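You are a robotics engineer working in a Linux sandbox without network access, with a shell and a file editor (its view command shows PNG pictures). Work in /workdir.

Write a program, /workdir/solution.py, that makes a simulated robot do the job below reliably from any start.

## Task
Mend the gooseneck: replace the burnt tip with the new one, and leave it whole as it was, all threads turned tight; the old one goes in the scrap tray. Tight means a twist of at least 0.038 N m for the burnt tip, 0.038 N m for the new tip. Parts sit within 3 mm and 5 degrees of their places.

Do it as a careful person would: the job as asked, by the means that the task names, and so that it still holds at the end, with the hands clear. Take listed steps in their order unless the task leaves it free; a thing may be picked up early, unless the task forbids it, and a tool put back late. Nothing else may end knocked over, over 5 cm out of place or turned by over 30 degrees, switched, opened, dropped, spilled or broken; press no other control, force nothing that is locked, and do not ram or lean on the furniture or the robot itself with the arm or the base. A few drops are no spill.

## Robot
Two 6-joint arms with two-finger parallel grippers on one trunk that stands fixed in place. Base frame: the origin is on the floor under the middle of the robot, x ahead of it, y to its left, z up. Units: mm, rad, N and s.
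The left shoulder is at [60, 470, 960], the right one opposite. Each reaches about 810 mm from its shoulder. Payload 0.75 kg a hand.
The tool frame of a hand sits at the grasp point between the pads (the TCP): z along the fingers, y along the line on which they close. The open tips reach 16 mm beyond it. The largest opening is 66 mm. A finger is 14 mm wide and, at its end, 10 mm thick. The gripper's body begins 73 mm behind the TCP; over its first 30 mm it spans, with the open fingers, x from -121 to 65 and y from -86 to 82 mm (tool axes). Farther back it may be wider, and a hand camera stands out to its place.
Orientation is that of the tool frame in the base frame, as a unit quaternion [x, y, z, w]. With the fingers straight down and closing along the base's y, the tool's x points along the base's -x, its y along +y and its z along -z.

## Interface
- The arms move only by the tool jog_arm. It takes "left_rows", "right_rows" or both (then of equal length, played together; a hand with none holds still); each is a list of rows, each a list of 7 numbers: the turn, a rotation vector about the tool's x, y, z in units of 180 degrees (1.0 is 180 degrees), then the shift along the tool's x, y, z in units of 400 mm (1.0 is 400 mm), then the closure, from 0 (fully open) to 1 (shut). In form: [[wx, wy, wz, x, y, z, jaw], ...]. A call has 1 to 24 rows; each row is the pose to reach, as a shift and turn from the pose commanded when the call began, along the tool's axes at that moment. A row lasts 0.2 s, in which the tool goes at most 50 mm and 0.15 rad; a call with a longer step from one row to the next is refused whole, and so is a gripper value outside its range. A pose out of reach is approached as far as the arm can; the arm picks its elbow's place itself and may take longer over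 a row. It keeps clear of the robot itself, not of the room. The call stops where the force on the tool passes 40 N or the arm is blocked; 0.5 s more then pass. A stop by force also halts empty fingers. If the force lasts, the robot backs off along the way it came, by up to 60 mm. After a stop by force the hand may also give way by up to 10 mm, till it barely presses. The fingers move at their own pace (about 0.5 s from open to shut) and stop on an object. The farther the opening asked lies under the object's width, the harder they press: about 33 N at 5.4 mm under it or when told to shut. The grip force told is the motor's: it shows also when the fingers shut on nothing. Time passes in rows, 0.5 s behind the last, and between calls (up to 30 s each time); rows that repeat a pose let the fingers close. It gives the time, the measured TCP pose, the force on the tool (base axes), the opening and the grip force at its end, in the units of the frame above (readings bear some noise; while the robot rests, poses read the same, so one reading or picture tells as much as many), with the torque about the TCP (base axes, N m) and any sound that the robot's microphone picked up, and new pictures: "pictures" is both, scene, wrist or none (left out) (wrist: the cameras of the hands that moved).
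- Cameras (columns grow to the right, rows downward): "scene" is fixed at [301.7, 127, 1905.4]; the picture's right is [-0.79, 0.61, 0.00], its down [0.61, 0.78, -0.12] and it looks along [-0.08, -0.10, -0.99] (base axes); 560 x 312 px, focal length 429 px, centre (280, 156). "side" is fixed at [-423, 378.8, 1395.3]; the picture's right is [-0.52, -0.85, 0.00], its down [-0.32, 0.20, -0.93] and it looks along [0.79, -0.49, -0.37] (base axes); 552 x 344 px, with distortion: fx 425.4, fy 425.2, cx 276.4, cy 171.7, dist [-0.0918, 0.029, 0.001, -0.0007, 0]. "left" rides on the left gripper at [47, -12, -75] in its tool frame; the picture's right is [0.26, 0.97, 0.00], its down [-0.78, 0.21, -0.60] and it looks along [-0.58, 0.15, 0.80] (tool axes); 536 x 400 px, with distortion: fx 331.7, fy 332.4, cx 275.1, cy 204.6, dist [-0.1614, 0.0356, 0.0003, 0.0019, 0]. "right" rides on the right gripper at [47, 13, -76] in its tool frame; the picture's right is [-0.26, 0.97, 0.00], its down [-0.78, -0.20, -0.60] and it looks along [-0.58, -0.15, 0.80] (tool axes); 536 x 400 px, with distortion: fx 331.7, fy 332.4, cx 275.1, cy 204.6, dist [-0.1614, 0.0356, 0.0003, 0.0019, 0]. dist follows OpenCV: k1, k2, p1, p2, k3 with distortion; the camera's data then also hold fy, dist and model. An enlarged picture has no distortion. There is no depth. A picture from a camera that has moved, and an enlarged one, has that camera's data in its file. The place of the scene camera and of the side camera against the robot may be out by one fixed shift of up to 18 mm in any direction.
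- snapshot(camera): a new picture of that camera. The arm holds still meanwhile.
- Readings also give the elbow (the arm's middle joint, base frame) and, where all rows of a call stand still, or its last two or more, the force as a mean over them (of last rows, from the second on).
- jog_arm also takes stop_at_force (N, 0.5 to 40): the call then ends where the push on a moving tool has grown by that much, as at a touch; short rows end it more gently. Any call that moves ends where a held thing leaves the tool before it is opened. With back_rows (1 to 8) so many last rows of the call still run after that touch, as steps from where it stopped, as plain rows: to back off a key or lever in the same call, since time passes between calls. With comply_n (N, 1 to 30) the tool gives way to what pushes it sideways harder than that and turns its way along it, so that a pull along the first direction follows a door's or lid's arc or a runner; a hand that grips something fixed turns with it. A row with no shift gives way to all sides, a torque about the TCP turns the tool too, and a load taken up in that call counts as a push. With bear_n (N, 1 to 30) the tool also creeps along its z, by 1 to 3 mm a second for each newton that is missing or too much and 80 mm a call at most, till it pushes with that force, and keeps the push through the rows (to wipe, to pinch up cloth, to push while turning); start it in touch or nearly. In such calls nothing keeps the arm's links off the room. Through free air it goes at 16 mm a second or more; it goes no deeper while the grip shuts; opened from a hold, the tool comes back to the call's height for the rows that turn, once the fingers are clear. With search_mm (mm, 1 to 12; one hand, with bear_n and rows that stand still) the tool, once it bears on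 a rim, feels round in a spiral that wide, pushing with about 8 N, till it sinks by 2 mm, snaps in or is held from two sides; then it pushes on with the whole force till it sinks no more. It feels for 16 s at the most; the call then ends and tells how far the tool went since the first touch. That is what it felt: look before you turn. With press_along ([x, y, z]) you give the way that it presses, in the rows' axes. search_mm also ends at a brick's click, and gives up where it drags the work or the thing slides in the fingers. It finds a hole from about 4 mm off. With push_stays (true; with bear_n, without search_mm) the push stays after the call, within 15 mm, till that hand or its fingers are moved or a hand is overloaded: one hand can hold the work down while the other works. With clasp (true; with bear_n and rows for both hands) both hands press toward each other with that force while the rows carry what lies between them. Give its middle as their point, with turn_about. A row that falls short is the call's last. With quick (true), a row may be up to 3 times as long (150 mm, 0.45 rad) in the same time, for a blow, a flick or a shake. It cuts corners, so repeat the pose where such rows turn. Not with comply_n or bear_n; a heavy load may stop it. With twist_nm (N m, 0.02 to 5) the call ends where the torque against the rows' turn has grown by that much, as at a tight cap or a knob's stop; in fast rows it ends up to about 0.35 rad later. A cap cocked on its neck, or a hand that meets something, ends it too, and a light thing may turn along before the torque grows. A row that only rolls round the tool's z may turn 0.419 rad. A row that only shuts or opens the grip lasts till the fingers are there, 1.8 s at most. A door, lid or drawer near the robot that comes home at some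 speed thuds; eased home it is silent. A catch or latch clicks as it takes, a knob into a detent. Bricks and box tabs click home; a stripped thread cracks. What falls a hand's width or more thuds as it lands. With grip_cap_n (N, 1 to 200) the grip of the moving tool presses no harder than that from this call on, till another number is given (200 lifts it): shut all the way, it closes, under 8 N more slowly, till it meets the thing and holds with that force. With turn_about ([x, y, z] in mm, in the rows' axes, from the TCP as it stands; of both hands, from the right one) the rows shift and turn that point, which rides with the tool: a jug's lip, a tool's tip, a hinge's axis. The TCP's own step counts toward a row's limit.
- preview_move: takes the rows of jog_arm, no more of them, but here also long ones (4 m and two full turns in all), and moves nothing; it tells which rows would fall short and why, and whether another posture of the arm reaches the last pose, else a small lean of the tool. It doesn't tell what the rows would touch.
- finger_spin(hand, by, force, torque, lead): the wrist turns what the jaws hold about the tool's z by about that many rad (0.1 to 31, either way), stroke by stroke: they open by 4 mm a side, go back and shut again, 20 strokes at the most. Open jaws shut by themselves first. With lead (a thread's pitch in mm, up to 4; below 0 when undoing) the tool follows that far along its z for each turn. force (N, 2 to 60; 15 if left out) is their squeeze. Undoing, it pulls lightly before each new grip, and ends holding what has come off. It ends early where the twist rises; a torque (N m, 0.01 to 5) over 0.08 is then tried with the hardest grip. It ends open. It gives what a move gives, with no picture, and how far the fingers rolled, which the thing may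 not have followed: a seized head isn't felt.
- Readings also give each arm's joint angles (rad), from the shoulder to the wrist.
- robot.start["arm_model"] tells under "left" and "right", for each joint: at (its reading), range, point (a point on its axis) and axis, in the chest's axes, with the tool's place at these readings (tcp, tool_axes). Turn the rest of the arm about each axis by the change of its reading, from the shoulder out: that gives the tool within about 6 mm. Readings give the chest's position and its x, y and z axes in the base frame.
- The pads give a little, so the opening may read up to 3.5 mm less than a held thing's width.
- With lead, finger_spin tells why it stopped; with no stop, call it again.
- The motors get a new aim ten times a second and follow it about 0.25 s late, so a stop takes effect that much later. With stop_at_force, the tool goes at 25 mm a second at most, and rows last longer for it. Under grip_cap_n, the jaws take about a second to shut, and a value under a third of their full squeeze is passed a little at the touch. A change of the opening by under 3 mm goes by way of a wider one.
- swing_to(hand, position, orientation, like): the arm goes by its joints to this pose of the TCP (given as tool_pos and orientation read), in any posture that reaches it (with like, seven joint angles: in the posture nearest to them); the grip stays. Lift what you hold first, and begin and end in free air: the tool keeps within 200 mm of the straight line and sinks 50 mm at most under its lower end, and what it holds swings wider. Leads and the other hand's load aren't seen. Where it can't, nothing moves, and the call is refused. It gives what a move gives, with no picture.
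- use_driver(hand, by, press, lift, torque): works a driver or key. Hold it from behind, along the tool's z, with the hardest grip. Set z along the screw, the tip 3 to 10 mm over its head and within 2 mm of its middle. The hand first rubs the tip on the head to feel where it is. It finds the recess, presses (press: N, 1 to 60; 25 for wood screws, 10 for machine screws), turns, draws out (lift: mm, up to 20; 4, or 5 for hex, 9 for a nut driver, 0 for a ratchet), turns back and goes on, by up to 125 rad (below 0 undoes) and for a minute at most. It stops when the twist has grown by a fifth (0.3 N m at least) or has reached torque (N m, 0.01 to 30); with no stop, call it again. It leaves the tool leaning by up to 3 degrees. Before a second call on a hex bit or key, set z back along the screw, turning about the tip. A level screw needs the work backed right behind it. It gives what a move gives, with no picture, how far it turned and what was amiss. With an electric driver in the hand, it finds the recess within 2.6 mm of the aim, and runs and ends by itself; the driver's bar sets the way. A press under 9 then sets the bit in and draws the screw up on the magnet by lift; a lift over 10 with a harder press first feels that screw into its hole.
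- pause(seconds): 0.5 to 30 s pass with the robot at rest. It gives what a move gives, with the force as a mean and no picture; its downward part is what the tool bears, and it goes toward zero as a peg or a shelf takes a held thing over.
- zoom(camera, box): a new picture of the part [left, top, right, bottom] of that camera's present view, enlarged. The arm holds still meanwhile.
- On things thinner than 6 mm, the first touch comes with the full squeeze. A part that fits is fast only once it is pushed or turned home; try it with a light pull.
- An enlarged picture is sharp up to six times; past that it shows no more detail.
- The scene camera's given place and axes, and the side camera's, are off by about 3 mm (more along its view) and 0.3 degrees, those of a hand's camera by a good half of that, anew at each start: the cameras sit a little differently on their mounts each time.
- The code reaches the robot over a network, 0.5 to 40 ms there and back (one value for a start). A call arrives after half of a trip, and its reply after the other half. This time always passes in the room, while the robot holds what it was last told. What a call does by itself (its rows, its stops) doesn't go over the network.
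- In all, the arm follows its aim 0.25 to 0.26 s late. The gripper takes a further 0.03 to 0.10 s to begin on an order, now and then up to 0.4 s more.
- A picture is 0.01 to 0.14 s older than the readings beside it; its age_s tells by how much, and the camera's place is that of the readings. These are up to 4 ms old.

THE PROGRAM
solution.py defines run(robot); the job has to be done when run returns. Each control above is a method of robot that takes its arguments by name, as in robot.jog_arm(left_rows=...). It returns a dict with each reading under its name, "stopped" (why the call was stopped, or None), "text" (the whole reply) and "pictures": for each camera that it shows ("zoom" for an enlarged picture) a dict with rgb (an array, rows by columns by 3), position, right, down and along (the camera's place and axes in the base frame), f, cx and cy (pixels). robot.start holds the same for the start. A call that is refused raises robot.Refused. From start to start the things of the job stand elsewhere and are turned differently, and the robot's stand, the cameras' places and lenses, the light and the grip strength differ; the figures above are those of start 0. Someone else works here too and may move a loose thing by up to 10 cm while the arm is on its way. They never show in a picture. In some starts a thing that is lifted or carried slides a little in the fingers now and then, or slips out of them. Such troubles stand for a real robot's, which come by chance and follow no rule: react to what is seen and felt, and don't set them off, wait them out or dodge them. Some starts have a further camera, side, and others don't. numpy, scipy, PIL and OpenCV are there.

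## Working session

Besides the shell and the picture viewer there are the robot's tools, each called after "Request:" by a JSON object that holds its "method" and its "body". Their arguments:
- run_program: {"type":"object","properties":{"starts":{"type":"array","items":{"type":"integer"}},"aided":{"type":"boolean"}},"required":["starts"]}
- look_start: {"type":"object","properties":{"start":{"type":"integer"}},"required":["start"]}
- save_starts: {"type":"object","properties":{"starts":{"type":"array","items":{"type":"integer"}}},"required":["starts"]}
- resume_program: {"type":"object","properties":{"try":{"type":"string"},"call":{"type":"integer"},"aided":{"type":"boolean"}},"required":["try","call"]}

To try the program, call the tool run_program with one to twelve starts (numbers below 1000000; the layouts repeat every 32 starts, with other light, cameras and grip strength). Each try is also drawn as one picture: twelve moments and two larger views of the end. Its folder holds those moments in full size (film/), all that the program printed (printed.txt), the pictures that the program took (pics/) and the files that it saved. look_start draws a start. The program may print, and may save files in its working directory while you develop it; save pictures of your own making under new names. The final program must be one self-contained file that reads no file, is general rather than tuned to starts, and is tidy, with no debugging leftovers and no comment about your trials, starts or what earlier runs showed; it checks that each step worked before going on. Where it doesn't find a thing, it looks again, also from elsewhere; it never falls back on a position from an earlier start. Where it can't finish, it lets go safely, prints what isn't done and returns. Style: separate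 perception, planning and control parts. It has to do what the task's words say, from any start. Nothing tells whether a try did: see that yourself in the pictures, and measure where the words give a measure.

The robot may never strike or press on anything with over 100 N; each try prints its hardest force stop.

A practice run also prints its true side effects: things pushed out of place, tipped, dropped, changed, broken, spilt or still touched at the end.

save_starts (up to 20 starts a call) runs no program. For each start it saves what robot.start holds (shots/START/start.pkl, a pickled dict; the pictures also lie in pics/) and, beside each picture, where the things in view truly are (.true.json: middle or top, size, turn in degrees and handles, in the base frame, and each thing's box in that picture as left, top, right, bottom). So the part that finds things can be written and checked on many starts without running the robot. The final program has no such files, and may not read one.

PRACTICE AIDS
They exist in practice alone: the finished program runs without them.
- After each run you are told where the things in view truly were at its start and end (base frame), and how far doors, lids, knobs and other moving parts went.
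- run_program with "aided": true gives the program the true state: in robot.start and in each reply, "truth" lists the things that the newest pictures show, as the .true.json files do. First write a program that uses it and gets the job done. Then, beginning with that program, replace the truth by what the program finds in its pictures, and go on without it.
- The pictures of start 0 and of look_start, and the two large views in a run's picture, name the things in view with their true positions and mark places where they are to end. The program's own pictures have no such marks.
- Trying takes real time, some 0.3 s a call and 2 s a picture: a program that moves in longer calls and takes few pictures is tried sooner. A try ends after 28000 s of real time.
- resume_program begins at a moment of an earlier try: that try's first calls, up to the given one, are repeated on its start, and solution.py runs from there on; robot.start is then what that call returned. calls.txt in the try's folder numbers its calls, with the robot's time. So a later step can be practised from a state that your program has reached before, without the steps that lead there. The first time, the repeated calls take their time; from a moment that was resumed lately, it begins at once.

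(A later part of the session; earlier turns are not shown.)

Request:
{"method": "run_program", "body": {"starts": [424,425,426,427,428,429,430,431,432,433,434,435]}}

```text
start 424: the program ran to its end; ended at 516 s after 342 calls; force stops 0; side effects: none; picture: runs/053_start424/film.png
truly, at the start (base frame, mm): new tip middle [347.0, -25.0, 868.0], turned -117.0 degrees; push-on nozzle middle [400.0, 50.0, 975.0], turned -90.0 degrees; scrap top [511.0, 195.0, 854.0], turned -78.0 degrees; scrap tray middle [511.0, 195.0, 862.0], turned -78.0 degrees
truly, at the end (base frame, mm): new tip middle [400.0, 50.0, 986.0], turned 74.0 degrees; push-on nozzle middle [400.0, 50.0, 975.0], turned -91.0 degrees; burnt tip middle [503.0, 195.0, 859.0], turned -117.0 degrees; scrap top [511.0, 195.0, 854.0], turned -78.0 degrees
truly, parts that move: torch trigger slides from 0 (shut) to 3 (open) mm: -0 at the start, -0 to -0 on the way, -0 at the end
Mishap in putting the nozzle on: the nozzle has been moved.
The gooseneck is mended.

start 425: the program ran to its end; ended at 397 s after 270 calls; force stops 0; side effects: none; picture: runs/053_start425/film.png
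truly, at the start (base frame, mm): new tip middle [413.0, 59.0, 868.0], turned 98.0 degrees; push-on nozzle middle [350.0, 100.0, 975.0], turned -90.0 degrees; scrap top [449.0, 176.0, 854.0], turned -177.0 degrees; scrap tray middle [449.0, 176.0, 862.0], turned -177.0 degrees; wire brush middle [560.0, 150.0, 870.0], turned -85.0 degrees
truly, at the end (base frame, mm): new tip middle [350.0, 100.0, 986.0], turned -70.0 degrees; push-on nozzle middle [350.0, 100.0, 975.0], turned -90.0 degrees; burnt tip middle [450.0, 188.0, 859.0], turned 38.0 degrees; scrap top [449.0, 176.0, 854.0], turned -177.0 degrees; steel test strip middle [575.0, 400.0, 853.0], turned -95.0 degrees; steel test strip middle [580.0, 560.0, 853.0], turned -87.0 degrees; scrap tray middle [449.0, 176.0, 862.0], turned -177.0 degrees
truly, parts that move: torch trigger slides from 0 (shut) to 3 (open) mm: -0 at the start, -0 to -0 on the way, -0 at the end
The gooseneck is mended.

start 426: the program ran to its end; ended at 577 s after 374 calls; force stops 0; side effects: none; picture: runs/053_start426/film.png
truly, at the start (base frame, mm): new tip middle [370.0, -218.0, 876.0], turned 111.0 degrees; push-on nozzle middle [400.0, -250.0, 975.0], turned -90.0 degrees; scrap top [464.0, -40.0, 854.0], turned -94.0 degrees
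truly, at the end (base frame, mm): new tip middle [400.0, -250.0, 986.0], turned -62.0 degrees; push-on nozzle middle [400.0, -250.0, 975.0], turned -90.0 degrees; burnt tip middle [459.0, -35.0, 859.0], turned -53.0 degrees; scrap top [464.0, -40.0, 854.0], turned -94.0 degrees
truly, parts that move: torch trigger slides from 0 (shut) to 3 (open) mm: -0 at the start, -0 to -0 on the way, -0 at the end
Mishap in screwing the new tip in: the new tip has been moved.
The gooseneck is mended.

start 427: the program ran to its end; ended at 504 s after 318 calls; force stops 0; side effects: none; picture: runs/053_start427/film.png
truly, at the start (base frame, mm): new tip middle [402.0, -12.0, 855.0], turned -91.0 degrees; push-on nozzle middle [350.0, -100.0, 975.0], turned -90.0 degrees; burnt tip middle [350.0, -100.0, 986.0], turned -90.0 degrees; scrap top [290.0, 116.0, 854.0], turned -95.0 degrees; scrap tray middle [290.0, 116.0, 862.0], turned -95.0 degrees; wire brush middle [560.0, -50.0, 870.0], turned -85.0 degrees; steel test strip middle [575.0, 200.0, 853.0], turned -95.0 degrees
truly, at the end (base frame, mm): new tip middle [350.0, -100.0, 986.0], turned 143.0 degrees; push-on nozzle middle [350.0, -100.0, 975.0], turned -90.0 degrees; burnt tip middle [283.0, 110.0, 859.0], turned -29.0 degrees; scrap top [290.0, 116.0, 854.0], turned -95.0 degrees; steel test strip middle [580.0, 360.0, 853.0], turned -87.0 degrees
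truly, parts that move: torch trigger slides from 0 (shut) to 3 (open) mm: -0 at the start, -0 to -0 on the way, -0 at the end
The gooseneck is mended.

start 428: the program ran to its end; ended at 394 s after 272 calls; force stops 0; side effects: none; picture: runs/053_start428/film.png
truly, at the start (base frame, mm): new tip middle [264.0, 26.0, 868.0], turned -5.0 degrees; push-on nozzle middle [350.0, 100.0, 975.0], turned -90.0 degrees; scrap top [441.0, 152.0, 854.0], turned -48.0 degrees; scrap tray middle [441.0, 152.0, 862.0], turned -48.0 degrees; wire brush middle [560.0, 150.0, 870.0], turned -85.0 degrees
truly, at the end (base frame, mm): new tip middle [350.0, 100.0, 986.0], turned 178.0 degrees; push-on nozzle middle [350.0, 100.0, 975.0], turned -90.0 degrees; burnt tip middle [437.0, 160.0, 859.0], turned 41.0 degrees; scrap top [441.0, 152.0, 854.0], turned -48.0 degrees; steel test strip middle [575.0, 400.0, 853.0], turned -95.0 degrees; steel test strip middle [580.0, 560.0, 853.0], turned -87.0 degrees
truly, parts that move: torch trigger slides from 0 (shut) to 3 (open) mm: -0 at the start, -0 to -0 on the way, -0 at the end
The gooseneck is mended.

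start 429: the program ran to its end; ended at 434 s after 307 calls; force stops 0; side effects: none; picture: runs/053_start429/film.png
truly, at the start (base frame, mm): new tip middle [473.0, -131.0, 868.0], turned -50.0 degrees; push-on nozzle middle [350.0, -100.0, 975.0], turned -90.0 degrees; scrap top [440.0, 1.0, 854.0], turned -90.0 degrees; scrap tray middle [440.0, 1.0, 862.0], turned -90.0 degrees; wire brush middle [560.0, -50.0, 870.0], turned -85.0 degrees; steel test strip middle [580.0, 360.0, 853.0], turned -87.0 degrees
truly, at the end (base frame, mm): new tip middle [350.0, -100.0, 986.0], turned 148.0 degrees; push-on nozzle middle [350.0, -100.0, 975.0], turned -90.0 degrees; burnt tip middle [435.0, -3.0, 859.0], turned -47.0 degrees; scrap top [440.0, 1.0, 854.0], turned -90.0 degrees; steel test strip middle [580.0, 360.0, 853.0], turned -87.0 degrees
truly, parts that move: torch trigger slides from 0 (shut) to 3 (open) mm: -0 at the start, -0 to -0 on the way, -0 at the end
The gooseneck is mended.

start 430: the program ran to its end; ended at 424 s after 286 calls; force stops 0; side effects: none; picture: runs/053_start430/film.png
truly, at the start (base frame, mm): new tip middle [435.0, -134.0, 868.0], turned -4.0 degrees; push-on nozzle middle [350.0, -200.0, 975.0], turned -90.0 degrees; burnt tip middle [350.0, -200.0, 986.0], turned -90.0 degrees; scrap top [366.0, -18.0, 854.0], turned -112.0 degrees; scrap tray middle [366.0, -18.0, 862.0], turned -112.0 degrees; wire brush middle [560.0, -150.0, 870.0], turned -85.0 degrees
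truly, at the end (base frame, mm): new tip middle [350.0, -200.0, 986.0], turned 170.0 degrees; push-on nozzle middle [350.0, -200.0, 975.0], turned -89.0 degrees; burnt tip middle [375.0, 0.0, 859.0], turned -43.0 degrees; scrap top [366.0, -18.0, 854.0], turned -112.0 degrees
truly, parts that move: torch trigger slides from 0 (shut) to 3 (open) mm: -0 at the start, -0 to -0 on the way, -0 at the end
The gooseneck is mended.

start 431: the program ran to its end; ended at 402 s after 274 calls; force stops 0; side effects: none; picture: runs/053_start431/film.png
truly, at the start (base frame, mm): new tip middle [430.0, -173.0, 868.0], turned 29.0 degrees; push-on nozzle middle [350.0, -100.0, 975.0], turned -90.0 degrees; burnt tip middle [350.0, -100.0, 986.0], turned -90.0 degrees; scrap top [423.0, 102.0, 854.0], turned -65.0 degrees; scrap tray middle [423.0, 102.0, 862.0], turned -65.0 degrees; wire brush middle [560.0, -50.0, 870.0], turned -85.0 degrees; steel test strip middle [575.0, 200.0, 853.0], turned -95.0 degrees
truly, at the end (base frame, mm): new tip middle [350.0, -100.0, 986.0], turned -148.0 degrees; push-on nozzle middle [350.0, -100.0, 975.0], turned -76.0 degrees; burnt tip middle [423.0, 95.0, 859.0], turned 4.0 degrees; scrap top [423.0, 102.0, 854.0], turned -65.0 degrees; steel test strip middle [580.0, 360.0, 853.0], turned -87.0 degrees
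truly, parts that move: torch trigger slides from 0 (shut) to 3 (open) mm: -0 at the start, -0 to -0 on the way, -0 at the end
The gooseneck is mended.

start 432: the program ran to its end; ended at 553 s after 351 calls; force stops 0; side effects: none; picture: runs/053_start432/film.png
truly, at the start (base frame, mm): new tip middle [502.0, -118.0, 868.0], turned 87.0 degrees; push-on nozzle middle [400.0, -50.0, 975.0], turned -90.0 degrees; burnt tip middle [400.0, -50.0, 986.0], turned -90.0 degrees; scrap top [444.0, 160.0, 854.0], turned -66.0 degrees; scrap tray middle [444.0, 160.0, 862.0], turned -66.0 degrees
truly, at the end (base frame, mm): new tip middle [400.0, -50.0, 986.0], turned -104.0 degrees; push-on nozzle middle [400.0, -50.0, 975.0], turned -90.0 degrees; burnt tip middle [441.0, 141.0, 859.0], turned -141.0 degrees; scrap top [444.0, 160.0, 854.0], turned -66.0 degrees
truly, parts that move: torch trigger slides from 0 (shut) to 3 (open) mm: -0 at the start, -0 to -0 on the way, -0 at the end
Mishap in putting the nozzle on: the nozzle has been moved.
The gooseneck is mended.

start 433: the program ran to its end; ended at 435 s after 297 calls; force stops 0; side effects: none; picture: runs/053_start433/film.png
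truly, at the start (base frame, mm): new tip middle [346.0, -203.0, 856.0], turned -175.0 degrees; push-on nozzle middle [350.0, -150.0, 975.0], turned -90.0 degrees; scrap top [444.0, -40.0, 854.0], turned -115.0 degrees; scrap tray middle [444.0, -40.0, 862.0], turned -115.0 degrees; wire brush middle [560.0, -100.0, 870.0], turned -85.0 degrees; steel test strip middle [580.0, 310.0, 853.0], turned -87.0 degrees
truly, at the end (base frame, mm): new tip middle [350.0, -150.0, 986.0], turned -108.0 degrees; push-on nozzle middle [350.0, -150.0, 975.0], turned -89.0 degrees; burnt tip middle [440.0, -49.0, 859.0], turned -49.0 degrees; scrap top [444.0, -40.0, 854.0], turned -115.0 degrees; steel test strip middle [580.0, 310.0, 853.0], turned -87.0 degrees
truly, parts that move: torch trigger slides from 0 (shut) to 3 (open) mm: -0 at the start, -0 to -0 on the way, -0 at the end
The gooseneck is mended.

start 434: the program ran to its end; ended at 414 s after 279 calls; force stops 0; side effects: none; picture: runs/053_start434/film.png
truly, at the start (base frame, mm): new tip middle [247.0, -57.0, 868.0], turned -67.0 degrees; push-on nozzle middle [350.0, -100.0, 975.0], turned -90.0 degrees; burnt tip middle [350.0, -100.0, 986.0], turned -90.0 degrees; scrap top [310.0, 136.0, 854.0], turned -110.0 degrees; scrap tray middle [310.0, 136.0, 862.0], turned -110.0 degrees; wire brush middle [560.0, -50.0, 870.0], turned -85.0 degrees; steel test strip middle [575.0, 200.0, 853.0], turned -95.0 degrees
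truly, at the end (base frame, mm): new tip middle [350.0, -100.0, 986.0], turned 78.0 degrees; push-on nozzle middle [349.0, -100.0, 975.0], turned -90.0 degrees; burnt tip middle [315.0, 129.0, 859.0], turned 164.0 degrees; scrap top [310.0, 136.0, 854.0], turned -110.0 degrees; steel test strip middle [580.0, 360.0, 853.0], turned -87.0 degrees; scrap tray middle [310.0, 136.0, 862.0], turned -110.0 degrees
truly, parts that move: torch trigger slides from 0 (shut) to 3 (open) mm: -0 at the start, -0 to -0 on the way, -0 at the end
The gooseneck is mended.

start 435: the program ran to its end; ended at 417 s after 285 calls; force stops 0; side effects: none; picture: runs/053_start435/film.png
truly, at the start (base frame, mm): new tip middle [493.0, -147.0, 868.0], turned 164.0 degrees; push-on nozzle middle [400.0, -150.0, 975.0], turned -90.0 degrees; scrap top [488.0, -44.0, 854.0], turned -73.0 degrees; scrap tray middle [488.0, -44.0, 862.0], turned -73.0 degrees
truly, at the end (base frame, mm): new tip middle [400.0, -150.0, 986.0], turned -16.0 degrees; push-on nozzle middle [400.0, -150.0, 975.0], turned -90.0 degrees; burnt tip middle [486.0, -49.0, 859.0], turned -47.0 degrees; scrap top [488.0, -44.0, 854.0], turned -73.0 degrees
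truly, parts that move: torch trigger slides from 0 (shut) to 3 (open) mm: -0 at the start, -0 to -0 on the way, -0 at the end
The gooseneck is mended.
```

```bash
cd /workdir; sed -n 1,460p solution.py
```

```text
"""Mends the gooseneck of a welding torch: nozzle off, burnt tip to the scrap tray, new tip in, nozzle on.

The arms read their own pose only to some millimetres and degrees, so the hand cameras are located
against the hole pattern of the welding table, and all parts are measured in that frame.
Units: mm, rad, N.
"""
from dataclasses import dataclass, replace
from functools import lru_cache, partial
from itertools import chain, islice, product
from typing import Callable

import cv2
import numpy as np
from scipy import ndimage
from scipy.optimize import least_squares
from scipy.spatial.transform import Rotation

UP = np.array([0.0, 0.0, 1.0])


class Trouble(Exception):
    """A step cannot be done."""


class Mishap(Exception):
    """A step went wrong and may be tried again."""


# ======================================================================================================
# Geometry and known shapes
# ======================================================================================================

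def unit(v):
    v = np.asarray(v, float)
    return v / np.maximum(np.linalg.norm(v, axis=-1, keepdims=True), 1e-12)


def turn(vector):
    return Rotation.from_rotvec(vector).as_matrix()


def turn_of(matrix):
    return Rotation.from_matrix(matrix).as_rotvec()


def about(axis, angle):
    """Rotation matrices about the coordinate axis 0, 1 or 2."""
    i, j = (axis + 1) % 3, (axis + 2) % 3
    R = np.zeros(np.shape(angle) + (3, 3))
    R[..., axis, axis] = 1
    R[..., i, i] = R[..., j, j] = np.cos(angle)
    R[..., j, i], R[..., i, j] = np.sin(angle), -np.sin(angle)
    return R


def pose(rotation=np.eye(3), position=(0.0, 0.0, 0.0)):
    result = np.eye(4)
    result[:3, :3], result[:3, 3] = rotation, position
    return result


def inverse(T):
    return pose(T[:3, :3].T, -T[:3, :3].T @ T[:3, 3])


def moved(T, shift):
    return pose(T[:3, :3], T[:3, 3] + shift)


def apply(T, points):
    return np.asarray(points, float) @ T[:3, :3].T + T[:3, 3]


def level(angle):
    return np.array([np.cos(angle), np.sin(angle), 0.0])


def axis_frame(foot, axis):
    """A frame at the foot of a round part, z along it; y is level."""
    axis = unit(axis)
    side = np.cross(UP, axis)
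    side = unit(side) if np.linalg.norm(side) > 1e-6 else np.array([0.0, 1.0, 0.0])
    return pose(np.c_[np.cross(side, axis), side, axis], foot)


def lean_of(frame):
    """Angle between a frame's z and the vertical."""
    return np.arccos(np.clip(frame[2, 2], -1, 1))


def mesh(*axes):
    return np.stack(np.meshgrid(*axes), -1)


def grid(x, y, z=0.0):
    """All points with these coordinates, as a list."""
    return mesh(*map(np.atleast_1d, (x, y, z))).reshape(-1, 3).astype(float)


def spread(reach, step):
    """Evenly spaced values from -reach to reach."""
    return step * np.arange(-round(reach / step), round(reach / step) + 1)


def ramp(value, low, high):
    return np.clip((value - low) / (high - low), 0, 1)


def finger_sections(opening, side):
    """Corners of one finger's cross-sections from its end to the gripper's body, in the tool frame."""
    back = np.arange(0.0, 90.0, 5.0)[:, None, None]
    x = np.array([-1.3, 8.5, 8.5, -1.3])[:, None] + back * np.array([-0.41, 0.184, 0.184, -0.41])[:, None]
    y = np.array([0.0, 0.0, 1.4, 1.4])[:, None] + back * np.array([0.113, 0.113, 0.484, 0.484])[:, None]
    return np.concatenate([x, side * (opening / 2 + y), 16.0 - back + 0 * x], -1)


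@dataclass(frozen=True, eq=False)
class Shape:
    """A round part: its radius over the height above its foot, and the circles that show as edges."""
    heights: tuple
    radii: tuple
    rims: tuple

    @property
    def length(self):
        return self.heights[-1]

    @property
    def width(self):
        return 2 * max(self.radii)

    def radius(self, height):
        return np.interp(height, self.heights, self.radii, left=0, right=0)

    def middle(self, frame):
        return apply(frame, [0, 0, self.length / 2])

    def surface(self, frame, step=4.0):
        angle, height = mesh(np.arange(0, 2 * np.pi, 2 * step / self.width),
                             np.linspace(0, self.length, int(self.length / step) + 2)).reshape(-1, 2).T
        return apply(frame, around(angle, self.radius(height), height))

    def outline(self, frame, eye):
        """Points and tangents of the edges that are seen from the eye."""
        eye, step = apply(inverse(frame), eye), self.length / 48
        height = np.arange(step / 2, self.length, step)
        radius = self.radius(height)
        slope = (self.radius(height + 0.01) - self.radius(height - 0.01)) / 0.02
        cosine = (radius + slope * (eye[2] - height)) / max(np.hypot(*eye[:2]), 1e-6)
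        height, radius, slope, cosine = (a[abs(cosine) < 1] for a in (height, radius, slope, cosine))
        flanks = [np.arctan2(eye[1], eye[0]) + side * np.arccos(cosine) for side in (-1, 1)]
        points, tangents = [around(a, radius, height) for a in flanks], [around(a, slope, 1.0) for a in flanks]
        for height, radius in self.rims:
            angle = np.linspace(0, 2 * np.pi, max(int(6 * radius / step), 12) + 4)[1:]
            points.append(around(angle, radius, height))
            tangents.append(around(angle + np.pi / 2, 1.0, 0.0))
        points, tangents = np.concatenate(points), unit(np.concatenate(tangents))
        sight = points[:, None] + unit(eye - points)[:, None] * np.geomspace(0.5, self.length, 14)[:, None]
        seen = (np.hypot(sight[..., 0], sight[..., 1]) > self.radius(sight[..., 2]) - 0.05).all(1)
        return apply(frame, points[seen]), tangents[seen] @ frame[:3, :3].T


def around(angle, radius, height):
    return np.stack(np.broadcast_arrays(radius * np.cos(angle), radius * np.sin(angle), height), -1)


TIP = Shape((0, 2.0, 2.1, 8.1, 8.2, 29.1, 35.9, 36.3), (3, 3, 3.85, 3.85, 5.2, 5.2, 3.05, 2.4),
            ((0, 3), (8.3, 5.15), (35.9, 3.07), (36.3, 0.6)))
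NOZZLE = Shape((0, 46, 65.1), (12, 12, 6.1), ((0.4, 12), (65.1, 6.1), (65.1, 4.05)))

# The gooseneck in its own frame: origin on the table under the nozzle, y along the neck.
PLATE_SIZE, PLATE_MIDDLE = np.array([102.0, 154.0]), np.array([-21.0, 42.0, 8.0])
CLAMP_TOP = np.array([0.0, 92.0, 52.0])
NOZZLE_SEAT, TIP_SEAT, SOCKET_TOP, THREAD = 92.3, 118.2, 126.2, 4.5
TRAY_SIZE, TRAY_HEIGHT, TRAY_FLOOR = np.array([100.0, 75.0]), 24.0, 4.0


# ======================================================================================================
# Perception: pictures
# ======================================================================================================

class View:
    """A picture with its lens and its pose; for a hand camera also where its fingers hide the room."""

    def __init__(self, picture, T=None, gains=1.0):
        self.rgb = np.ascontiguousarray(picture["rgb"] * gains, np.float32)
        self.size = np.array(self.rgb.shape[1::-1])
        self.focal = np.array([picture["f"], picture.get("fy", picture["f"])])
        self.centre = np.array([picture["cx"], picture["cy"]]) - 0.5
        self.dist = np.array(picture.get("dist", np.zeros(5)), float)
        axes = Rotation.from_matrix(np.c_[picture["right"], picture["down"], picture["along"]]).as_matrix()
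        self.T = pose(axes, picture["position"]) if T is None else T
        self.clear = np.ones(self.rgb.shape[:2], np.float32)
        self.aligned = False           # the pose has been checked against the table

    @property
    def eye(self):
        return self.T[:3, 3]

    def scale(self, point):
        """Pixels per millimetre at a point."""
        return self.focal[0] / max((point - self.eye) @ self.T[:3, 2], 1.0)

    def project(self, points, T=None):
        T = self.T if T is None else T
        local = (np.asarray(points, float) - T[:3, 3]) @ T[:3, :3]
        depth = np.maximum(local[..., 2], 1e-3)
        x, y = local[..., 0] / depth, local[..., 1] / depth
        r = np.minimum(x * x + y * y, 2.0)
        k1, k2, p1, p2, _ = self.dist
        k = 1 + k1 * r + k2 * r * r
        bent = [x * k + 2 * p1 * x * y + p2 * (r + 2 * x * x), y * k + p1 * (r + 2 * y * y) + 2 * p2 * x * y]
        return np.stack(bent, -1) * self.focal + self.centre

    def rays(self, pixels):
        matrix = np.array([[self.focal[0], 0, self.centre[0]], [0, self.focal[1], self.centre[1]], [0, 0, 1]])
        flat = cv2.undistortPointsIter(np.asarray(pixels, float).reshape(-1, 1, 2), matrix, self.dist,
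                                       None, None, (3, 30, 1e-9)).reshape(-1, 2)
        return np.c_[flat, np.ones(len(flat))] @ self.T[:3, :3].T

    def on_plane(self, pixels, z):
        rays = self.rays(pixels)
        return self.eye + rays * ((z - self.eye[2]) / rays[:, 2])[:, None]

    def hide(self, points, margin=3):
        """Marks the outline of a convex body as hiding the room."""
        pixels = self.project(points[(points - self.eye) @ self.T[:3, 2] > 8])
        if len(pixels):
            outline = cv2.convexHull(np.clip(pixels, -5000, 5000).astype(np.int32))
            cv2.fillConvexPoly(self.clear, outline, 0)
            cv2.polylines(self.clear, [outline], True, 0, 2 * margin)

    def shows(self, points):
        return sample(self.clear, self.project(points)) > 0.99

    def plan(self, image, area, z):
        """An image of this view laid flat on the plane at height z, and where that plane is seen."""
        pixels = self.project(area.points(z))
        return sample(image, pixels), sample(self.clear, pixels) > 0.99


def white_balance(picture):
    """Gains for red, green and blue that take a camera's colour cast out of the greys of the room."""
    rgb = cv2.GaussianBlur(np.asarray(picture["rgb"], np.float32), (0, 0), 1.5).reshape(-1, 3)
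    greys = rgb[(rgb.min(1) > 30) & (rgb.max(1) < np.minimum(1.4 * rgb.min(1), 235))]
    return np.median(greys[:, :1] / greys, axis=0) if len(greys) else 1.0


def sample(image, pixels):
    """Bilinear values of an image at any array of pixels; zero outside it."""
    flat = np.clip(pixels.reshape(-1, 2), -9, 30000).astype(np.float32)
    padded = np.zeros((-(-max(len(flat), 1) // 1024) * 1024, 2), np.float32)
    padded[:len(flat)] = flat
    values = cv2.remap(image, padded.reshape(-1, 1024, 2), None, cv2.INTER_LINEAR)
    return values.reshape(len(padded), -1)[:len(flat)].reshape(pixels.shape[:-1] + image.shape[2:])


@dataclass
class Area:
    """A level rectangle, cut into square cells."""
    low: np.ndarray
    high: np.ndarray
    step: float

    @classmethod
    def around(cls, point, half, step):
        return cls(np.asarray(point)[:2] - half, np.asarray(point)[:2] + half, step)

    def points(self, z):
        flat = mesh(*(np.arange(a, b, self.step) for a, b in zip(self.low, self.high)))
        return np.dstack([flat, np.full(flat.shape[:2], z)])

    def cells(self, points):
        return (np.asarray(points)[..., :2] - self.low) / self.step

    def place(self, row, column):
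        return self.low + self.step * np.stack([column, row], -1)


def peaks(score, spacing, least):
    """Rows and columns of the local maxima of an image, the best first."""
    rows, columns = np.nonzero((score == ndimage.maximum_filter(score, int(spacing))) & (score > least))
    order = np.argsort(-score[rows, columns])
    return rows[order], columns[order]


# ======================================================================================================
# Perception: the table's hole pattern as the frame of reference
# ======================================================================================================

HOLE_PITCH = 50.0
HOLE_RIM = 8.6


@dataclass
class Table:
    z: float
    origin: np.ndarray
    yaw: float

    def in_pitches(self, points):
        return (np.asarray(points)[..., :2] - self.origin) @ about(2, self.yaw)[:2, :2] / HOLE_PITCH

    def at(self, pitches):
        flat = self.origin + HOLE_PITCH * np.asarray(pitches) @ about(2, self.yaw)[:2, :2].T
        return np.concatenate([flat, np.full(flat.shape[:-1] + (1,), self.z)], -1)

    def nearest_hole(self, points):
        return self.at(np.round(self.in_pitches(points)))


def log_grey(view):
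    return np.log(cv2.cvtColor(view.rgb, cv2.COLOR_RGB2GRAY) + 12)


def find_table(view, ahead):
    """Height, turn and origin of the hole pattern, from its two strongest waves in the overhead picture."""
    grey = log_grey(view)
    busy = np.minimum(abs(cv2.GaussianBlur(grey, (0, 0), 0.7) - cv2.medianBlur(grey, 5)), 0.25)
    area = Area.around(ahead, 640, 2.5)
    flat, seen = view.plan(busy, area, ahead[2])
    flat = (flat - flat[seen].mean()) * seen
    xs, ys = (np.arange(low, high, area.step) - middle for low, high, middle in zip(area.low, area.high, ahead))

    def waves(yaws, pitches):
        k = 2j * np.pi * np.stack([np.cos(yaws), np.sin(yaws)]) / pitches
        return np.array([((np.exp(np.outer(ky, ys)) @ flat) * np.exp(np.outer(kx, xs))).sum(1)
                         for kx, ky in (k, (-k[1], k[0]))])

    yaw, pitch = 0.0, 52.0
    for yaw_span, pitch_span, count in ((np.pi / 4, 12, 60), (0.04, 0.6, 15), (0.006, 0.1, 9)):
        options = mesh(yaw + np.linspace(-yaw_span, yaw_span, count),
                       pitch + np.linspace(-pitch_span, pitch_span, count)).reshape(-1, 2)
        sums = waves(*options.T)
        best = abs(sums).prod(0).argmax()
        yaw, pitch = options[best]
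    hole = ahead[:2] + about(2, yaw)[:2, :2] @ np.angle(sums[:, best]) * pitch / (2 * np.pi)
    scale = HOLE_PITCH / pitch
    return Table(view.eye[2] + (ahead[2] - view.eye[2]) * scale, view.eye[:2] + (hole - view.eye[:2]) * scale, yaw)


def hole_likeness(view, table, area):
    """For each cell of an area with millimetre steps, how clearly it is the middle of a ring as large as a hole."""
    flat, seen = view.plan(log_grey(view), area, table.z)
    gy, gx = np.gradient(cv2.GaussianBlur(flat, (0, 0), 0.6))
    strength = gx * gx + gy * gy + 0.06 ** 2
    x, y = np.moveaxis(mesh(np.arange(-12.0, 13), np.arange(-12.0, 13)), -1, 0)
    radius = np.hypot(x, y) + 1e-6
    ring = np.exp(-0.5 * ((radius - HOLE_RIM) / 0.7) ** 2)
    ring /= ring.sum() * radius ** 2
    score = (cv2.filter2D((gx * gx - gy * gy) / strength, -1, ring * (x * x - y * y))
             + cv2.filter2D(2 * gx * gy / strength, -1, ring * 2 * x * y))
    return score * cv2.erode(seen.astype(np.uint8), np.ones((16, 16), np.uint8))


def find_holes(view, table):
    """Pixels of what looks like a hole, and how clearly each shows."""
    area = Area.around(view.eye, 1.6 * (view.eye[2] - table.z), 1.0)
    score = hole_likeness(view, table, area)
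    rows, columns = peaks(score, 20, 0.22)
    return view.project(area.points(table.z)[rows, columns]), score[rows, columns]


def refit_camera(view, misfit, scale):
    """Moves the view's pose so that misfit(pose) gets small, and returns what is left of it."""
    first = view.T

    def changed(x):
        return pose(turn(x[:3] / 300) @ first[:3, :3], first[:3, 3] + x[3:])

    result = least_squares(lambda x: np.r_[misfit(changed(x)), 0.02 * x], np.zeros(6), loss="cauchy", f_scale=scale)
    view.T = changed(result.x)
    return result.fun[:-6]


def align_roughly(view, table):
    """Corrects a camera pose that is up to 8 degrees and half a pitch off. Tells whether it could."""
    pixels, weights = find_holes(view, table)
    if len(pixels) < 6:
        return False
    angles = np.radians(np.arange(-8, 8.1, 1.0))
    tilts = turn(np.c_[mesh(angles, angles).reshape(-1, 2), np.zeros(len(angles) ** 2)])
    rays = np.einsum("kij,nj->kni", tilts, view.rays(pixels))
    ground = (rays[..., 0] + 1j * rays[..., 1]) / -rays[..., 2]
    options = []
    for yaw in np.radians(np.arange(-7.5, 7.6, 1.5)):
        for height in view.eye[2] - table.z + np.arange(-45, 46, 5.0):
            phase = ground * np.exp(1j * (yaw - table.yaw)) * height * 2 * np.pi / HOLE_PITCH
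            sums = np.array([np.exp(1j * phase.real) @ weights, np.exp(1j * phase.imag) @ weights])
            k = abs(sums).sum(0).argmax()
            options.append((abs(sums[:, k]).sum(), k, yaw, height, -np.angle(sums[:, k]) / (2 * np.pi)))
    _, k, yaw, height, fraction = max(options, key=lambda option: option[0])
    below = table.at(fraction + np.round(table.in_pitches(view.eye) - fraction))
    view.T = pose(about(2, yaw) @ tilts[k] @ view.T[:3, :3], below + height * UP)
    for gate in (7, 3):
        found = view.on_plane(pixels, table.z)
        holes = table.nearest_hole(found)
        near = np.linalg.norm(holes - found, axis=1) < gate
        if near.sum() < 6:
            return False
        refit_camera(view, lambda T: ((view.project(holes[near], T) - pixels[near]) * weights[near, None]).ravel(), 0.5)
    return True


def align_finely(view, table):
    """Fits the camera pose to the bright far rims of the holes. Tells whether enough of them agree."""
    grey = cv2.resize(cv2.cvtColor(view.rgb, cv2.COLOR_RGB2GRAY), None, fx=3, fy=3, interpolation=cv2.INTER_CUBIC)
    grey = cv2.GaussianBlur(grey, (0, 0), 1.0)
    holes = table.at(np.round(table.in_pitches(view.eye)) + mesh(np.arange(-14, 15), np.arange(-14, 15)).reshape(-1, 2))
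    away = holes - view.eye
    angle = np.arctan2(away[:, 1], away[:, 0])[:, None] + np.radians(np.arange(-75, 76, 15))
    outward = np.stack([np.cos(angle), np.sin(angle), 0 * angle], -1).reshape(-1, 3)
    rims = np.repeat(holes, angle.shape[1], 0) + HOLE_RIM * outward - UP
    usable = view.shows(rims) & (unit(rims - view.eye)[:, 2] < -0.42)
    rims, tangents = rims[usable], np.cross(UP, outward[usable])
    for span in (4, 2.5, 1.5, 1, 1):
        pixels, normals = across(view, rims, tangents)
        steps = np.arange(-span - 2, span + 2.01, 0.25)
        profile = sample(grey, (pixels[:, None] + steps[:, None] * normals[:, None]) * 3 + 1)
        ridge = (profile[:, 8:-8] - np.maximum(profile[:, :-16], profile[:, 16:])) / (profile[:, 8:-8] + 20)
        offset, strength = best_peak(profile[:, 7:-7], steps[7:-7], ridge)
        good = strength > 0.15
        if good.sum() < 40:
            return False
        weight = np.minimum(strength[good], 0.5) * 2
        left = refit_camera(view, lambda T: weight * (((view.project(rims[good], T) - pixels[good])
                                                      * normals[good]).sum(1) - offset[good]), 0.2 * span)
    return np.median(abs(left / weight)) < 0.2


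def across(view, points, tangents, T=None):
    """Pixels of points on curves, and the curves' normals in the picture."""
    pixels = view.project(points, T)
    along = view.project(points + 0.05 * tangents, T) - pixels
    return pixels, unit(along[..., ::-1] * [1, -1])


def best_peak(profile, steps, merit):
    """For each row of profiles: the place of the inner local maximum with the most merit, and that merit."""
    is_peak = (profile[:, 1:-1] >= profile[:, :-2]) & (profile[:, 1:-1] > profile[:, 2:])
    merit = np.where(is_peak, merit, 0)
    rows, best = np.arange(len(profile)), merit.argmax(1)
    before, top, after = (profile[rows, best + k] for k in range(3))
    shift = 0.5 * (before - after) / np.minimum(before - 2 * top + after, -1e-6)
    return steps[best + 1] + np.clip(shift, -1, 1) * (steps[1] - steps[0]), merit[rows, best]


# ======================================================================================================
# Perception: fitting outlines to edges
# ======================================================================================================

class Edges:
    """Colour gradients of a view."""

    def __init__(self, view, blur=0.8):
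        tones = cv2.GaussianBlur(np.sqrt(view.rgb + 4) * 16, (0, 0), blur)
        self.dx, self.dy = cv2.Sobel(tones, cv2.CV_32F, 1, 0) / 8, cv2.Sobel(tones, cv2.CV_32F, 0, 1) / 8
        self.dx, self.dy = self.dx * view.clear[..., None], self.dy * view.clear[..., None]
        xx, yy, xy = ((a * b).mean(-1) for a, b in ((self.dx, self.dx), (self.dy, self.dy), (self.dx, self.dy)))
        self.direction = np.dstack([xx - yy, 2 * xy]) / (xx + yy + (4 / blur) ** 2)[..., None]
```

Request:
{"method": "run_program", "body": {"starts": [436,437,438,439,440,441,442,443,444,445,446,447]}}

```text
start 436: the program ran to its end; ended at 449 s after 280 calls; force stops 0; side effects: none; picture: runs/054_start436/film.png
truly, at the start (base frame, mm): new tip middle [434.0, -118.0, 868.0], turned -157.0 degrees; push-on nozzle middle [350.0, -100.0, 975.0], turned -90.0 degrees; burnt tip middle [350.0, -100.0, 986.0], turned -90.0 degrees; scrap top [399.0, 98.0, 854.0], turned -75.0 degrees; scrap tray middle [399.0, 98.0, 862.0], turned -75.0 degrees; wire brush middle [560.0, -50.0, 870.0], turned -85.0 degrees; steel test strip middle [575.0, 200.0, 853.0], turned -95.0 degrees
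truly, at the end (base frame, mm): new tip middle [350.0, -100.0, 986.0], turned 32.0 degrees; push-on nozzle middle [350.0, -100.0, 975.0], turned -90.0 degrees; burnt tip middle [392.0, 98.0, 859.0], turned -79.0 degrees; scrap top [399.0, 98.0, 854.0], turned -75.0 degrees; steel test strip middle [580.0, 360.0, 853.0], turned -87.0 degrees
truly, parts that move: torch trigger slides from 0 (shut) to 3 (open) mm: -0 at the start, -0 to -0 on the way, -0 at the end
The gooseneck is mended.

start 437: the program ran to its end; ended at 496 s after 301 calls; force stops 0; side effects: none; picture: runs/054_start437/film.png
truly, at the start (base frame, mm): new tip middle [492.0, -34.0, 868.0], turned -28.0 degrees; push-on nozzle middle [400.0, -150.0, 975.0], turned -90.0 degrees; scrap top [378.0, 64.0, 854.0], turned -85.0 degrees; scrap tray middle [378.0, 64.0, 862.0], turned -85.0 degrees
truly, at the end (base frame, mm): new tip middle [400.0, -150.0, 986.0], turned 134.0 degrees; push-on nozzle middle [400.0, -150.0, 975.0], turned -90.0 degrees; burnt tip middle [370.0, 63.0, 859.0], turned -43.0 degrees; scrap top [378.0, 64.0, 854.0], turned -85.0 degrees
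truly, parts that move: torch trigger slides from 0 (shut) to 3 (open) mm: -0 at the start, -0 to -0 on the way, -0 at the end
The gooseneck is mended.

start 438: the program ran to its end; ended at 645 s after 357 calls; force stops 0; side effects: none; picture: runs/054_start438/film.png
truly, at the start (base frame, mm): new tip middle [403.0, -113.0, 855.0], turned -81.0 degrees; push-on nozzle middle [350.0, -100.0, 975.0], turned -90.0 degrees; burnt tip middle [350.0, -100.0, 986.0], turned -90.0 degrees; scrap top [328.0, 138.0, 854.0], turned -57.0 degrees; scrap tray middle [328.0, 138.0, 862.0], turned -57.0 degrees; wire brush middle [560.0, -50.0, 870.0], turned -85.0 degrees; steel test strip middle [575.0, 200.0, 853.0], turned -95.0 degrees
truly, at the end (base frame, mm): new tip middle [350.0, -100.0, 986.0], turned -106.0 degrees; push-on nozzle middle [350.0, -101.0, 975.0], turned -90.0 degrees; burnt tip middle [326.0, 125.0, 859.0], turned -33.0 degrees; scrap top [328.0, 138.0, 854.0], turned -57.0 degrees; steel test strip middle [580.0, 360.0, 853.0], turned -87.0 degrees
truly, parts that move: torch trigger slides from 0 (shut) to 3 (open) mm: -0 at the start, -0 to -0 on the way, -0 at the end
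Mishap in scrapping the burnt tip: the burnt tip is not seen in the tray.
The gooseneck is mended.

start 439: the program ran to its end; ended at 420 s after 267 calls; force stops 0; side effects: none; picture: runs/054_start439/film.png
truly, at the start (base frame, mm): new tip middle [502.0, -200.0, 868.0], turned 13.0 degrees; push-on nozzle middle [400.0, -250.0, 975.0], turned -90.0 degrees; scrap top [365.0, -10.0, 854.0], turned -79.0 degrees
truly, at the end (base frame, mm): new tip middle [400.0, -250.0, 986.0], turned -167.0 degrees; push-on nozzle middle [400.0, -250.0, 975.0], turned -90.0 degrees; burnt tip middle [360.0, -18.0, 859.0], turned -31.0 degrees; scrap top [365.0, -10.0, 854.0], turned -79.0 degrees
truly, parts that move: torch trigger slides from 0 (shut) to 3 (open) mm: -0 at the start, -0 to -0 on the way, -0 at the end
The gooseneck is mended.

start 440: the program ran to its end; ended at 455 s after 280 calls; force stops 0; side effects: none; picture: runs/054_start440/film.png
truly, at the start (base frame, mm): new tip middle [285.0, -172.0, 868.0], turned 179.0 degrees; push-on nozzle middle [350.0, -100.0, 975.0], turned -90.0 degrees; scrap top [396.0, 100.0, 854.0], turned -79.0 degrees; wire brush middle [560.0, -50.0, 870.0], turned -85.0 degrees; scrap tray middle [396.0, 100.0, 862.0], turned -79.0 degrees; steel test strip middle [580.0, 360.0, 853.0], turned -87.0 degrees
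truly, at the end (base frame, mm): new tip middle [350.0, -100.0, 986.0], turned 30.0 degrees; push-on nozzle middle [350.0, -100.0, 975.0], turned -90.0 degrees; burnt tip middle [387.0, 103.0, 859.0], turned -84.0 degrees; scrap top [396.0, 100.0, 854.0], turned -79.0 degrees; steel test strip middle [580.0, 360.0, 853.0], turned -87.0 degrees
truly, parts that move: torch trigger slides from 0 (shut) to 3 (open) mm: -0 at the start, -0 to -0 on the way, -0 at the end
The gooseneck is mended.

start 441: the program ran to its end; ended at 568 s after 334 calls; force stops 0; side effects: none; picture: runs/054_start441/film.png
truly, at the start (base frame, mm): new tip middle [339.0, 89.0, 868.0], turned 155.0 degrees; push-on nozzle middle [350.0, -50.0, 975.0], turned -90.0 degrees; burnt tip middle [350.0, -50.0, 986.0], turned -90.0 degrees; scrap top [446.0, 92.0, 854.0], turned -81.0 degrees; scrap tray middle [446.0, 92.0, 862.0], turned -81.0 degrees; wire brush middle [560.0, 0.0, 870.0], turned -85.0 degrees
truly, at the end (base frame, mm): new tip middle [350.0, -50.0, 986.0], turned -73.0 degrees; push-on nozzle middle [350.0, -50.0, 975.0], turned -90.0 degrees; burnt tip middle [448.0, 83.0, 859.0], turned -12.0 degrees; scrap top [446.0, 93.0, 854.0], turned -81.0 degrees; steel test strip middle [580.0, 410.0, 853.0], turned -87.0 degrees
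truly, parts that move: torch trigger slides from 0 (shut) to 3 (open) mm: -0 at the start, -0 to -0 on the way, -0 at the end
Mishap in putting the nozzle on: the nozzle has been moved.
The gooseneck is mended.

start 442: the program ran to its end; ended at 454 s after 291 calls; force stops 0; side effects: none; picture: runs/054_start442/film.png
truly, at the start (base frame, mm): new tip middle [456.0, -95.0, 868.0], turned 47.0 degrees; push-on nozzle middle [350.0, -100.0, 975.0], turned -90.0 degrees; burnt tip middle [350.0, -100.0, 986.0], turned -90.0 degrees; scrap top [420.0, 90.0, 854.0], turned -106.0 degrees; scrap tray middle [420.0, 90.0, 862.0], turned -106.0 degrees; wire brush middle [560.0, -50.0, 870.0], turned -85.0 degrees; steel test strip middle [575.0, 200.0, 853.0], turned -95.0 degrees
truly, at the end (base frame, mm): new tip middle [350.0, -100.0, 986.0], turned -142.0 degrees; push-on nozzle middle [349.0, -100.0, 975.0], turned -90.0 degrees; burnt tip middle [416.0, 86.0, 859.0], turned 11.0 degrees; scrap top [420.0, 90.0, 854.0], turned -106.0 degrees; steel test strip middle [580.0, 360.0, 853.0], turned -87.0 degrees
truly, parts that move: torch trigger slides from 0 (shut) to 3 (open) mm: -0 at the start, -0 to -0 on the way, -0 at the end
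The gooseneck is mended.

start 443: the program ran to its end; ended at 438 s after 263 calls; force stops 0; side effects: none; picture: runs/054_start443/film.png
truly, at the start (base frame, mm): new tip middle [454.0, -182.0, 868.0], turned 81.0 degrees; push-on nozzle middle [400.0, -250.0, 975.0], turned -90.0 degrees; burnt tip middle [400.0, -250.0, 986.0], turned -90.0 degrees; scrap top [397.0, -79.0, 854.0], turned -90.0 degrees; scrap tray middle [397.0, -79.0, 862.0], turned -90.0 degrees; wire brush middle [610.0, -200.0, 870.0], turned -85.0 degrees
truly, at the end (base frame, mm): new tip middle [400.0, -250.0, 986.0], turned -90.0 degrees; push-on nozzle middle [400.0, -250.0, 975.0], turned -90.0 degrees; burnt tip middle [396.0, -87.0, 859.0], turned -47.0 degrees; scrap top [397.0, -79.0, 854.0], turned -90.0 degrees
truly, parts that move: torch trigger slides from 0 (shut) to 3 (open) mm: -0 at the start, -0 to -0 on the way, -0 at the end
The gooseneck is mended.

start 444: the program ran to its end; ended at 459 s after 283 calls; force stops 0; side effects: none; picture: runs/054_start444/film.png
truly, at the start (base frame, mm): new tip middle [455.0, -169.0, 868.0], turned 171.0 degrees; push-on nozzle middle [350.0, -100.0, 975.0], turned -90.0 degrees; burnt tip middle [350.0, -100.0, 986.0], turned -90.0 degrees; scrap top [416.0, 78.0, 854.0], turned -112.0 degrees; wire brush middle [560.0, -50.0, 870.0], turned -85.0 degrees; scrap tray middle [416.0, 78.0, 862.0], turned -112.0 degrees; steel test strip middle [580.0, 360.0, 853.0], turned -87.0 degrees
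truly, at the end (base frame, mm): new tip middle [350.0, -100.0, 986.0], turned -3.0 degrees; push-on nozzle middle [350.0, -100.0, 975.0], turned -89.0 degrees; burnt tip middle [410.0, 68.0, 859.0], turned -44.0 degrees; scrap top [416.0, 78.0, 854.0], turned -112.0 degrees; steel test strip middle [580.0, 360.0, 853.0], turned -87.0 degrees
truly, parts that move: torch trigger slides from 0 (shut) to 3 (open) mm: -0 at the start, -0 to -0 on the way, -0 at the end
The gooseneck is mended.

start 445: the program ran to its end; ended at 600 s after 347 calls; force stops 0; side effects: none; picture: runs/054_start445/film.png
truly, at the start (base frame, mm): new tip middle [449.0, -74.0, 868.0], turned -12.0 degrees; push-on nozzle middle [350.0, 0.0, 975.0], turned -90.0 degrees; burnt tip middle [350.0, 0.0, 986.0], turned -90.0 degrees; scrap top [326.0, 190.0, 854.0], turned -109.0 degrees; scrap tray middle [326.0, 190.0, 862.0], turned -109.0 degrees; wire brush middle [560.0, 50.0, 870.0], turned -85.0 degrees; steel test strip middle [575.0, 300.0, 853.0], turned -95.0 degrees
truly, at the end (base frame, mm): new tip middle [350.0, 0.0, 986.0], turned 129.0 degrees; push-on nozzle middle [350.0, 0.0, 975.0], turned -87.0 degrees; burnt tip middle [323.0, 176.0, 859.0], turned 40.0 degrees; scrap top [326.0, 190.0, 854.0], turned -109.0 degrees; scrap tray middle [326.0, 190.0, 862.0], turned -109.0 degrees; steel test strip middle [580.0, 460.0, 853.0], turned -87.0 degrees; steel test strip middle [575.0, 300.0, 853.0], turned -95.0 degrees
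truly, parts that move: torch trigger slides from 0 (shut) to 3 (open) mm: -0 at the start, -0 to -0 on the way, -0 at the end
Mishap in putting the nozzle on: the nozzle has been moved.
Mishap in putting the nozzle on: the nozzle has been moved.
The gooseneck is mended.

start 446: the program ran to its end; ended at 486 s after 306 calls; force stops 0; side effects: none; picture: runs/054_start446/film.png
truly, at the start (base frame, mm): new tip middle [411.0, -222.0, 868.0], turned 168.0 degrees; push-on nozzle middle [350.0, -200.0, 975.0], turned -90.0 degrees; scrap top [441.0, -107.0, 854.0], turned -91.0 degrees; scrap tray middle [441.0, -107.0, 862.0], turned -91.0 degrees; wire brush middle [560.0, -150.0, 870.0], turned -85.0 degrees
truly, at the end (base frame, mm): new tip middle [350.0, -200.0, 986.0], turned -111.0 degrees; push-on nozzle middle [350.0, -200.0, 975.0], turned -90.0 degrees; burnt tip middle [436.0, -113.0, 859.0], turned -46.0 degrees; scrap top [441.0, -107.0, 854.0], turned -91.0 degrees
truly, parts that move: torch trigger slides from 0 (shut) to 3 (open) mm: -0 at the start, -0 to -0 on the way, -0 at the end
The gooseneck is mended.

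start 447: the program ran to its end; ended at 531 s after 325 calls; force stops 0; side effects: none; picture: runs/054_start447/film.png
truly, at the start (base frame, mm): new tip middle [307.0, -41.0, 876.0], turned -33.0 degrees; push-on nozzle middle [350.0, -50.0, 975.0], turned -90.0 degrees; burnt tip middle [350.0, -50.0, 986.0], turned -90.0 degrees; scrap top [304.0, 174.0, 854.0], turned -63.0 degrees; scrap tray middle [304.0, 174.0, 862.0], turned -63.0 degrees; wire brush middle [560.0, 0.0, 870.0], turned -85.0 degrees; steel test strip middle [575.0, 250.0, 853.0], turned -95.0 degrees
truly, at the end (base frame, mm): new tip middle [350.0, -50.0, 986.0], turned 152.0 degrees; push-on nozzle middle [351.0, -50.0, 975.0], turned -93.0 degrees; burnt tip middle [301.0, 161.0, 859.0], turned -40.0 degrees; scrap top [305.0, 172.0, 854.0], turned -62.0 degrees; steel test strip middle [580.0, 410.0, 853.0], turned -87.0 degrees; scrap tray middle [305.0, 172.0, 862.0], turned -62.0 degrees
truly, parts that move: torch trigger slides from 0 (shut) to 3 (open) mm: -0 at the start, -0 to -0 on the way, -0 at the end
The gooseneck is mended.
```

View /workdir/runs/054_start445/film.png

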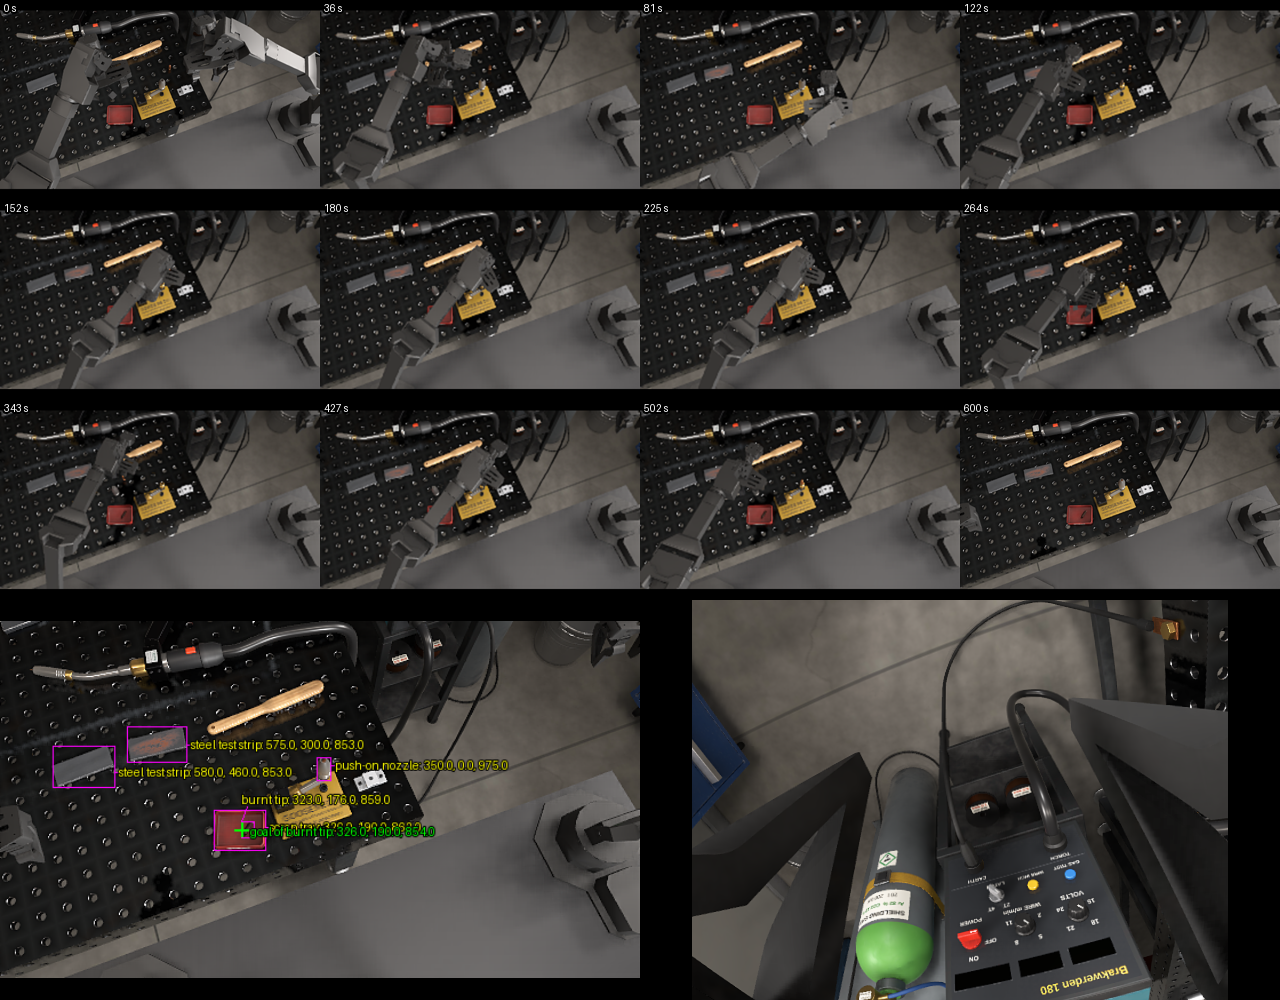

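```bash
cd /workdir; for r in 054_start445 054_start438 054_start441 053_start431 053_start424 053_start432 053_start426; do echo == $r; ls runs/$r | tr '\n' ' '; ls runs/$r/pics | wc -l; cat runs/$r/printed.txt; done; head -5 runs/054_start445/calls.txt | cut -c1-300; cat mont.py; cat replay.py | head -60
```

```text
== 054_start445
calls.txt film film.png pics printed.txt solution.py 158
Mishap in putting the nozzle on: the nozzle has been moved.
Mishap in putting the nozzle on: the nozzle has been moved.
The gooseneck is mended.
== 054_start438
calls.txt film film.png pics printed.txt solution.py 184
Mishap in scrapping the burnt tip: the burnt tip is not seen in the tray.
The gooseneck is mended.
== 054_start441
calls.txt film film.png pics printed.txt solution.py 156
Mishap in putting the nozzle on: the nozzle has been moved.
The gooseneck is mended.
== 053_start431
calls.txt film film.png pics printed.txt solution.py 136
The gooseneck is mended.
== 053_start424
calls.txt film film.png pics printed.txt solution.py 140
Mishap in putting the nozzle on: the nozzle has been moved.
The gooseneck is mended.
== 053_start432
calls.txt film film.png pics printed.txt solution.py 156
Mishap in putting the nozzle on: the nozzle has been moved.
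The gooseneck is mended.
== 053_start426
calls.txt film film.png pics printed.txt solution.py 212
Mishap in screwing the new tip in: the new tip has been moved.
The gooseneck is mended.
1 6.2 s swing_to
2 8.1 s swing_to
3 8.1 s zoom
4 8.1 s zoom
5 8.2 s zoom
import sys,cv2,numpy as np
def mont(files,out,cols=2,scale=1.0,labels=None):
    ims=[cv2.imread(f) if isinstance(f,str) else f for f in files]
    ims=[cv2.resize(i,None,fx=scale,fy=scale,interpolation=cv2.INTER_CUBIC if scale>1 else cv2.INTER_AREA) for i in ims]
    h=max(i.shape[0] for i in ims); w=max(i.shape[1] for i in ims)
    rows=(len(ims)+cols-1)//cols
    M=np.zeros((rows*h,cols*w,3),np.uint8)
    for k,i in enumerate(ims):
        r,c=divmod(k,cols); M[r*h:r*h+i.shape[0],c*w:c*w+i.shape[1]]=i
        l=labels[k] if labels else (files[k][-28:] if isinstance(files[k],str) else str(k))
        cv2.putText(M,l,(c*w+3,r*h+14),0,0.45,(0,255,255),1)
    cv2.imwrite(out,M)
if __name__=='__main__':
    mont(sys.argv[4:],sys.argv[1],int(sys.argv[2]),float(sys.argv[3]))
import sys,os,pickle; sys.path.insert(0,'/workdir')
import devrun
class Fake:
    class Refused(Exception): pass
    def __init__(s,log): s.log=log; s.k=0; s.start=log[0][2]
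    def __getattr__(s,name):
        def f(**kw):
            s.k+=1; n,k0,rep=s.log[s.k]
            if n!=name: raise SystemExit('diverged at %d'%s.k)
            return rep
        return f
d='/workdir/runs/'+sys.argv[1]; log=pickle.load(open(d+'/log.pkl','rb')); os.makedirs('/tmp/rp',exist_ok=True); os.chdir('/tmp/rp')
devrun.Logged.save=lambda s:None
devrun.run(Fake(log)); os.replace('rec.pkl',d+'/rec.pkl'); print(sys.argv[1],len(devrun.REC),len(devrun.S['robot'].log),len(log))
```

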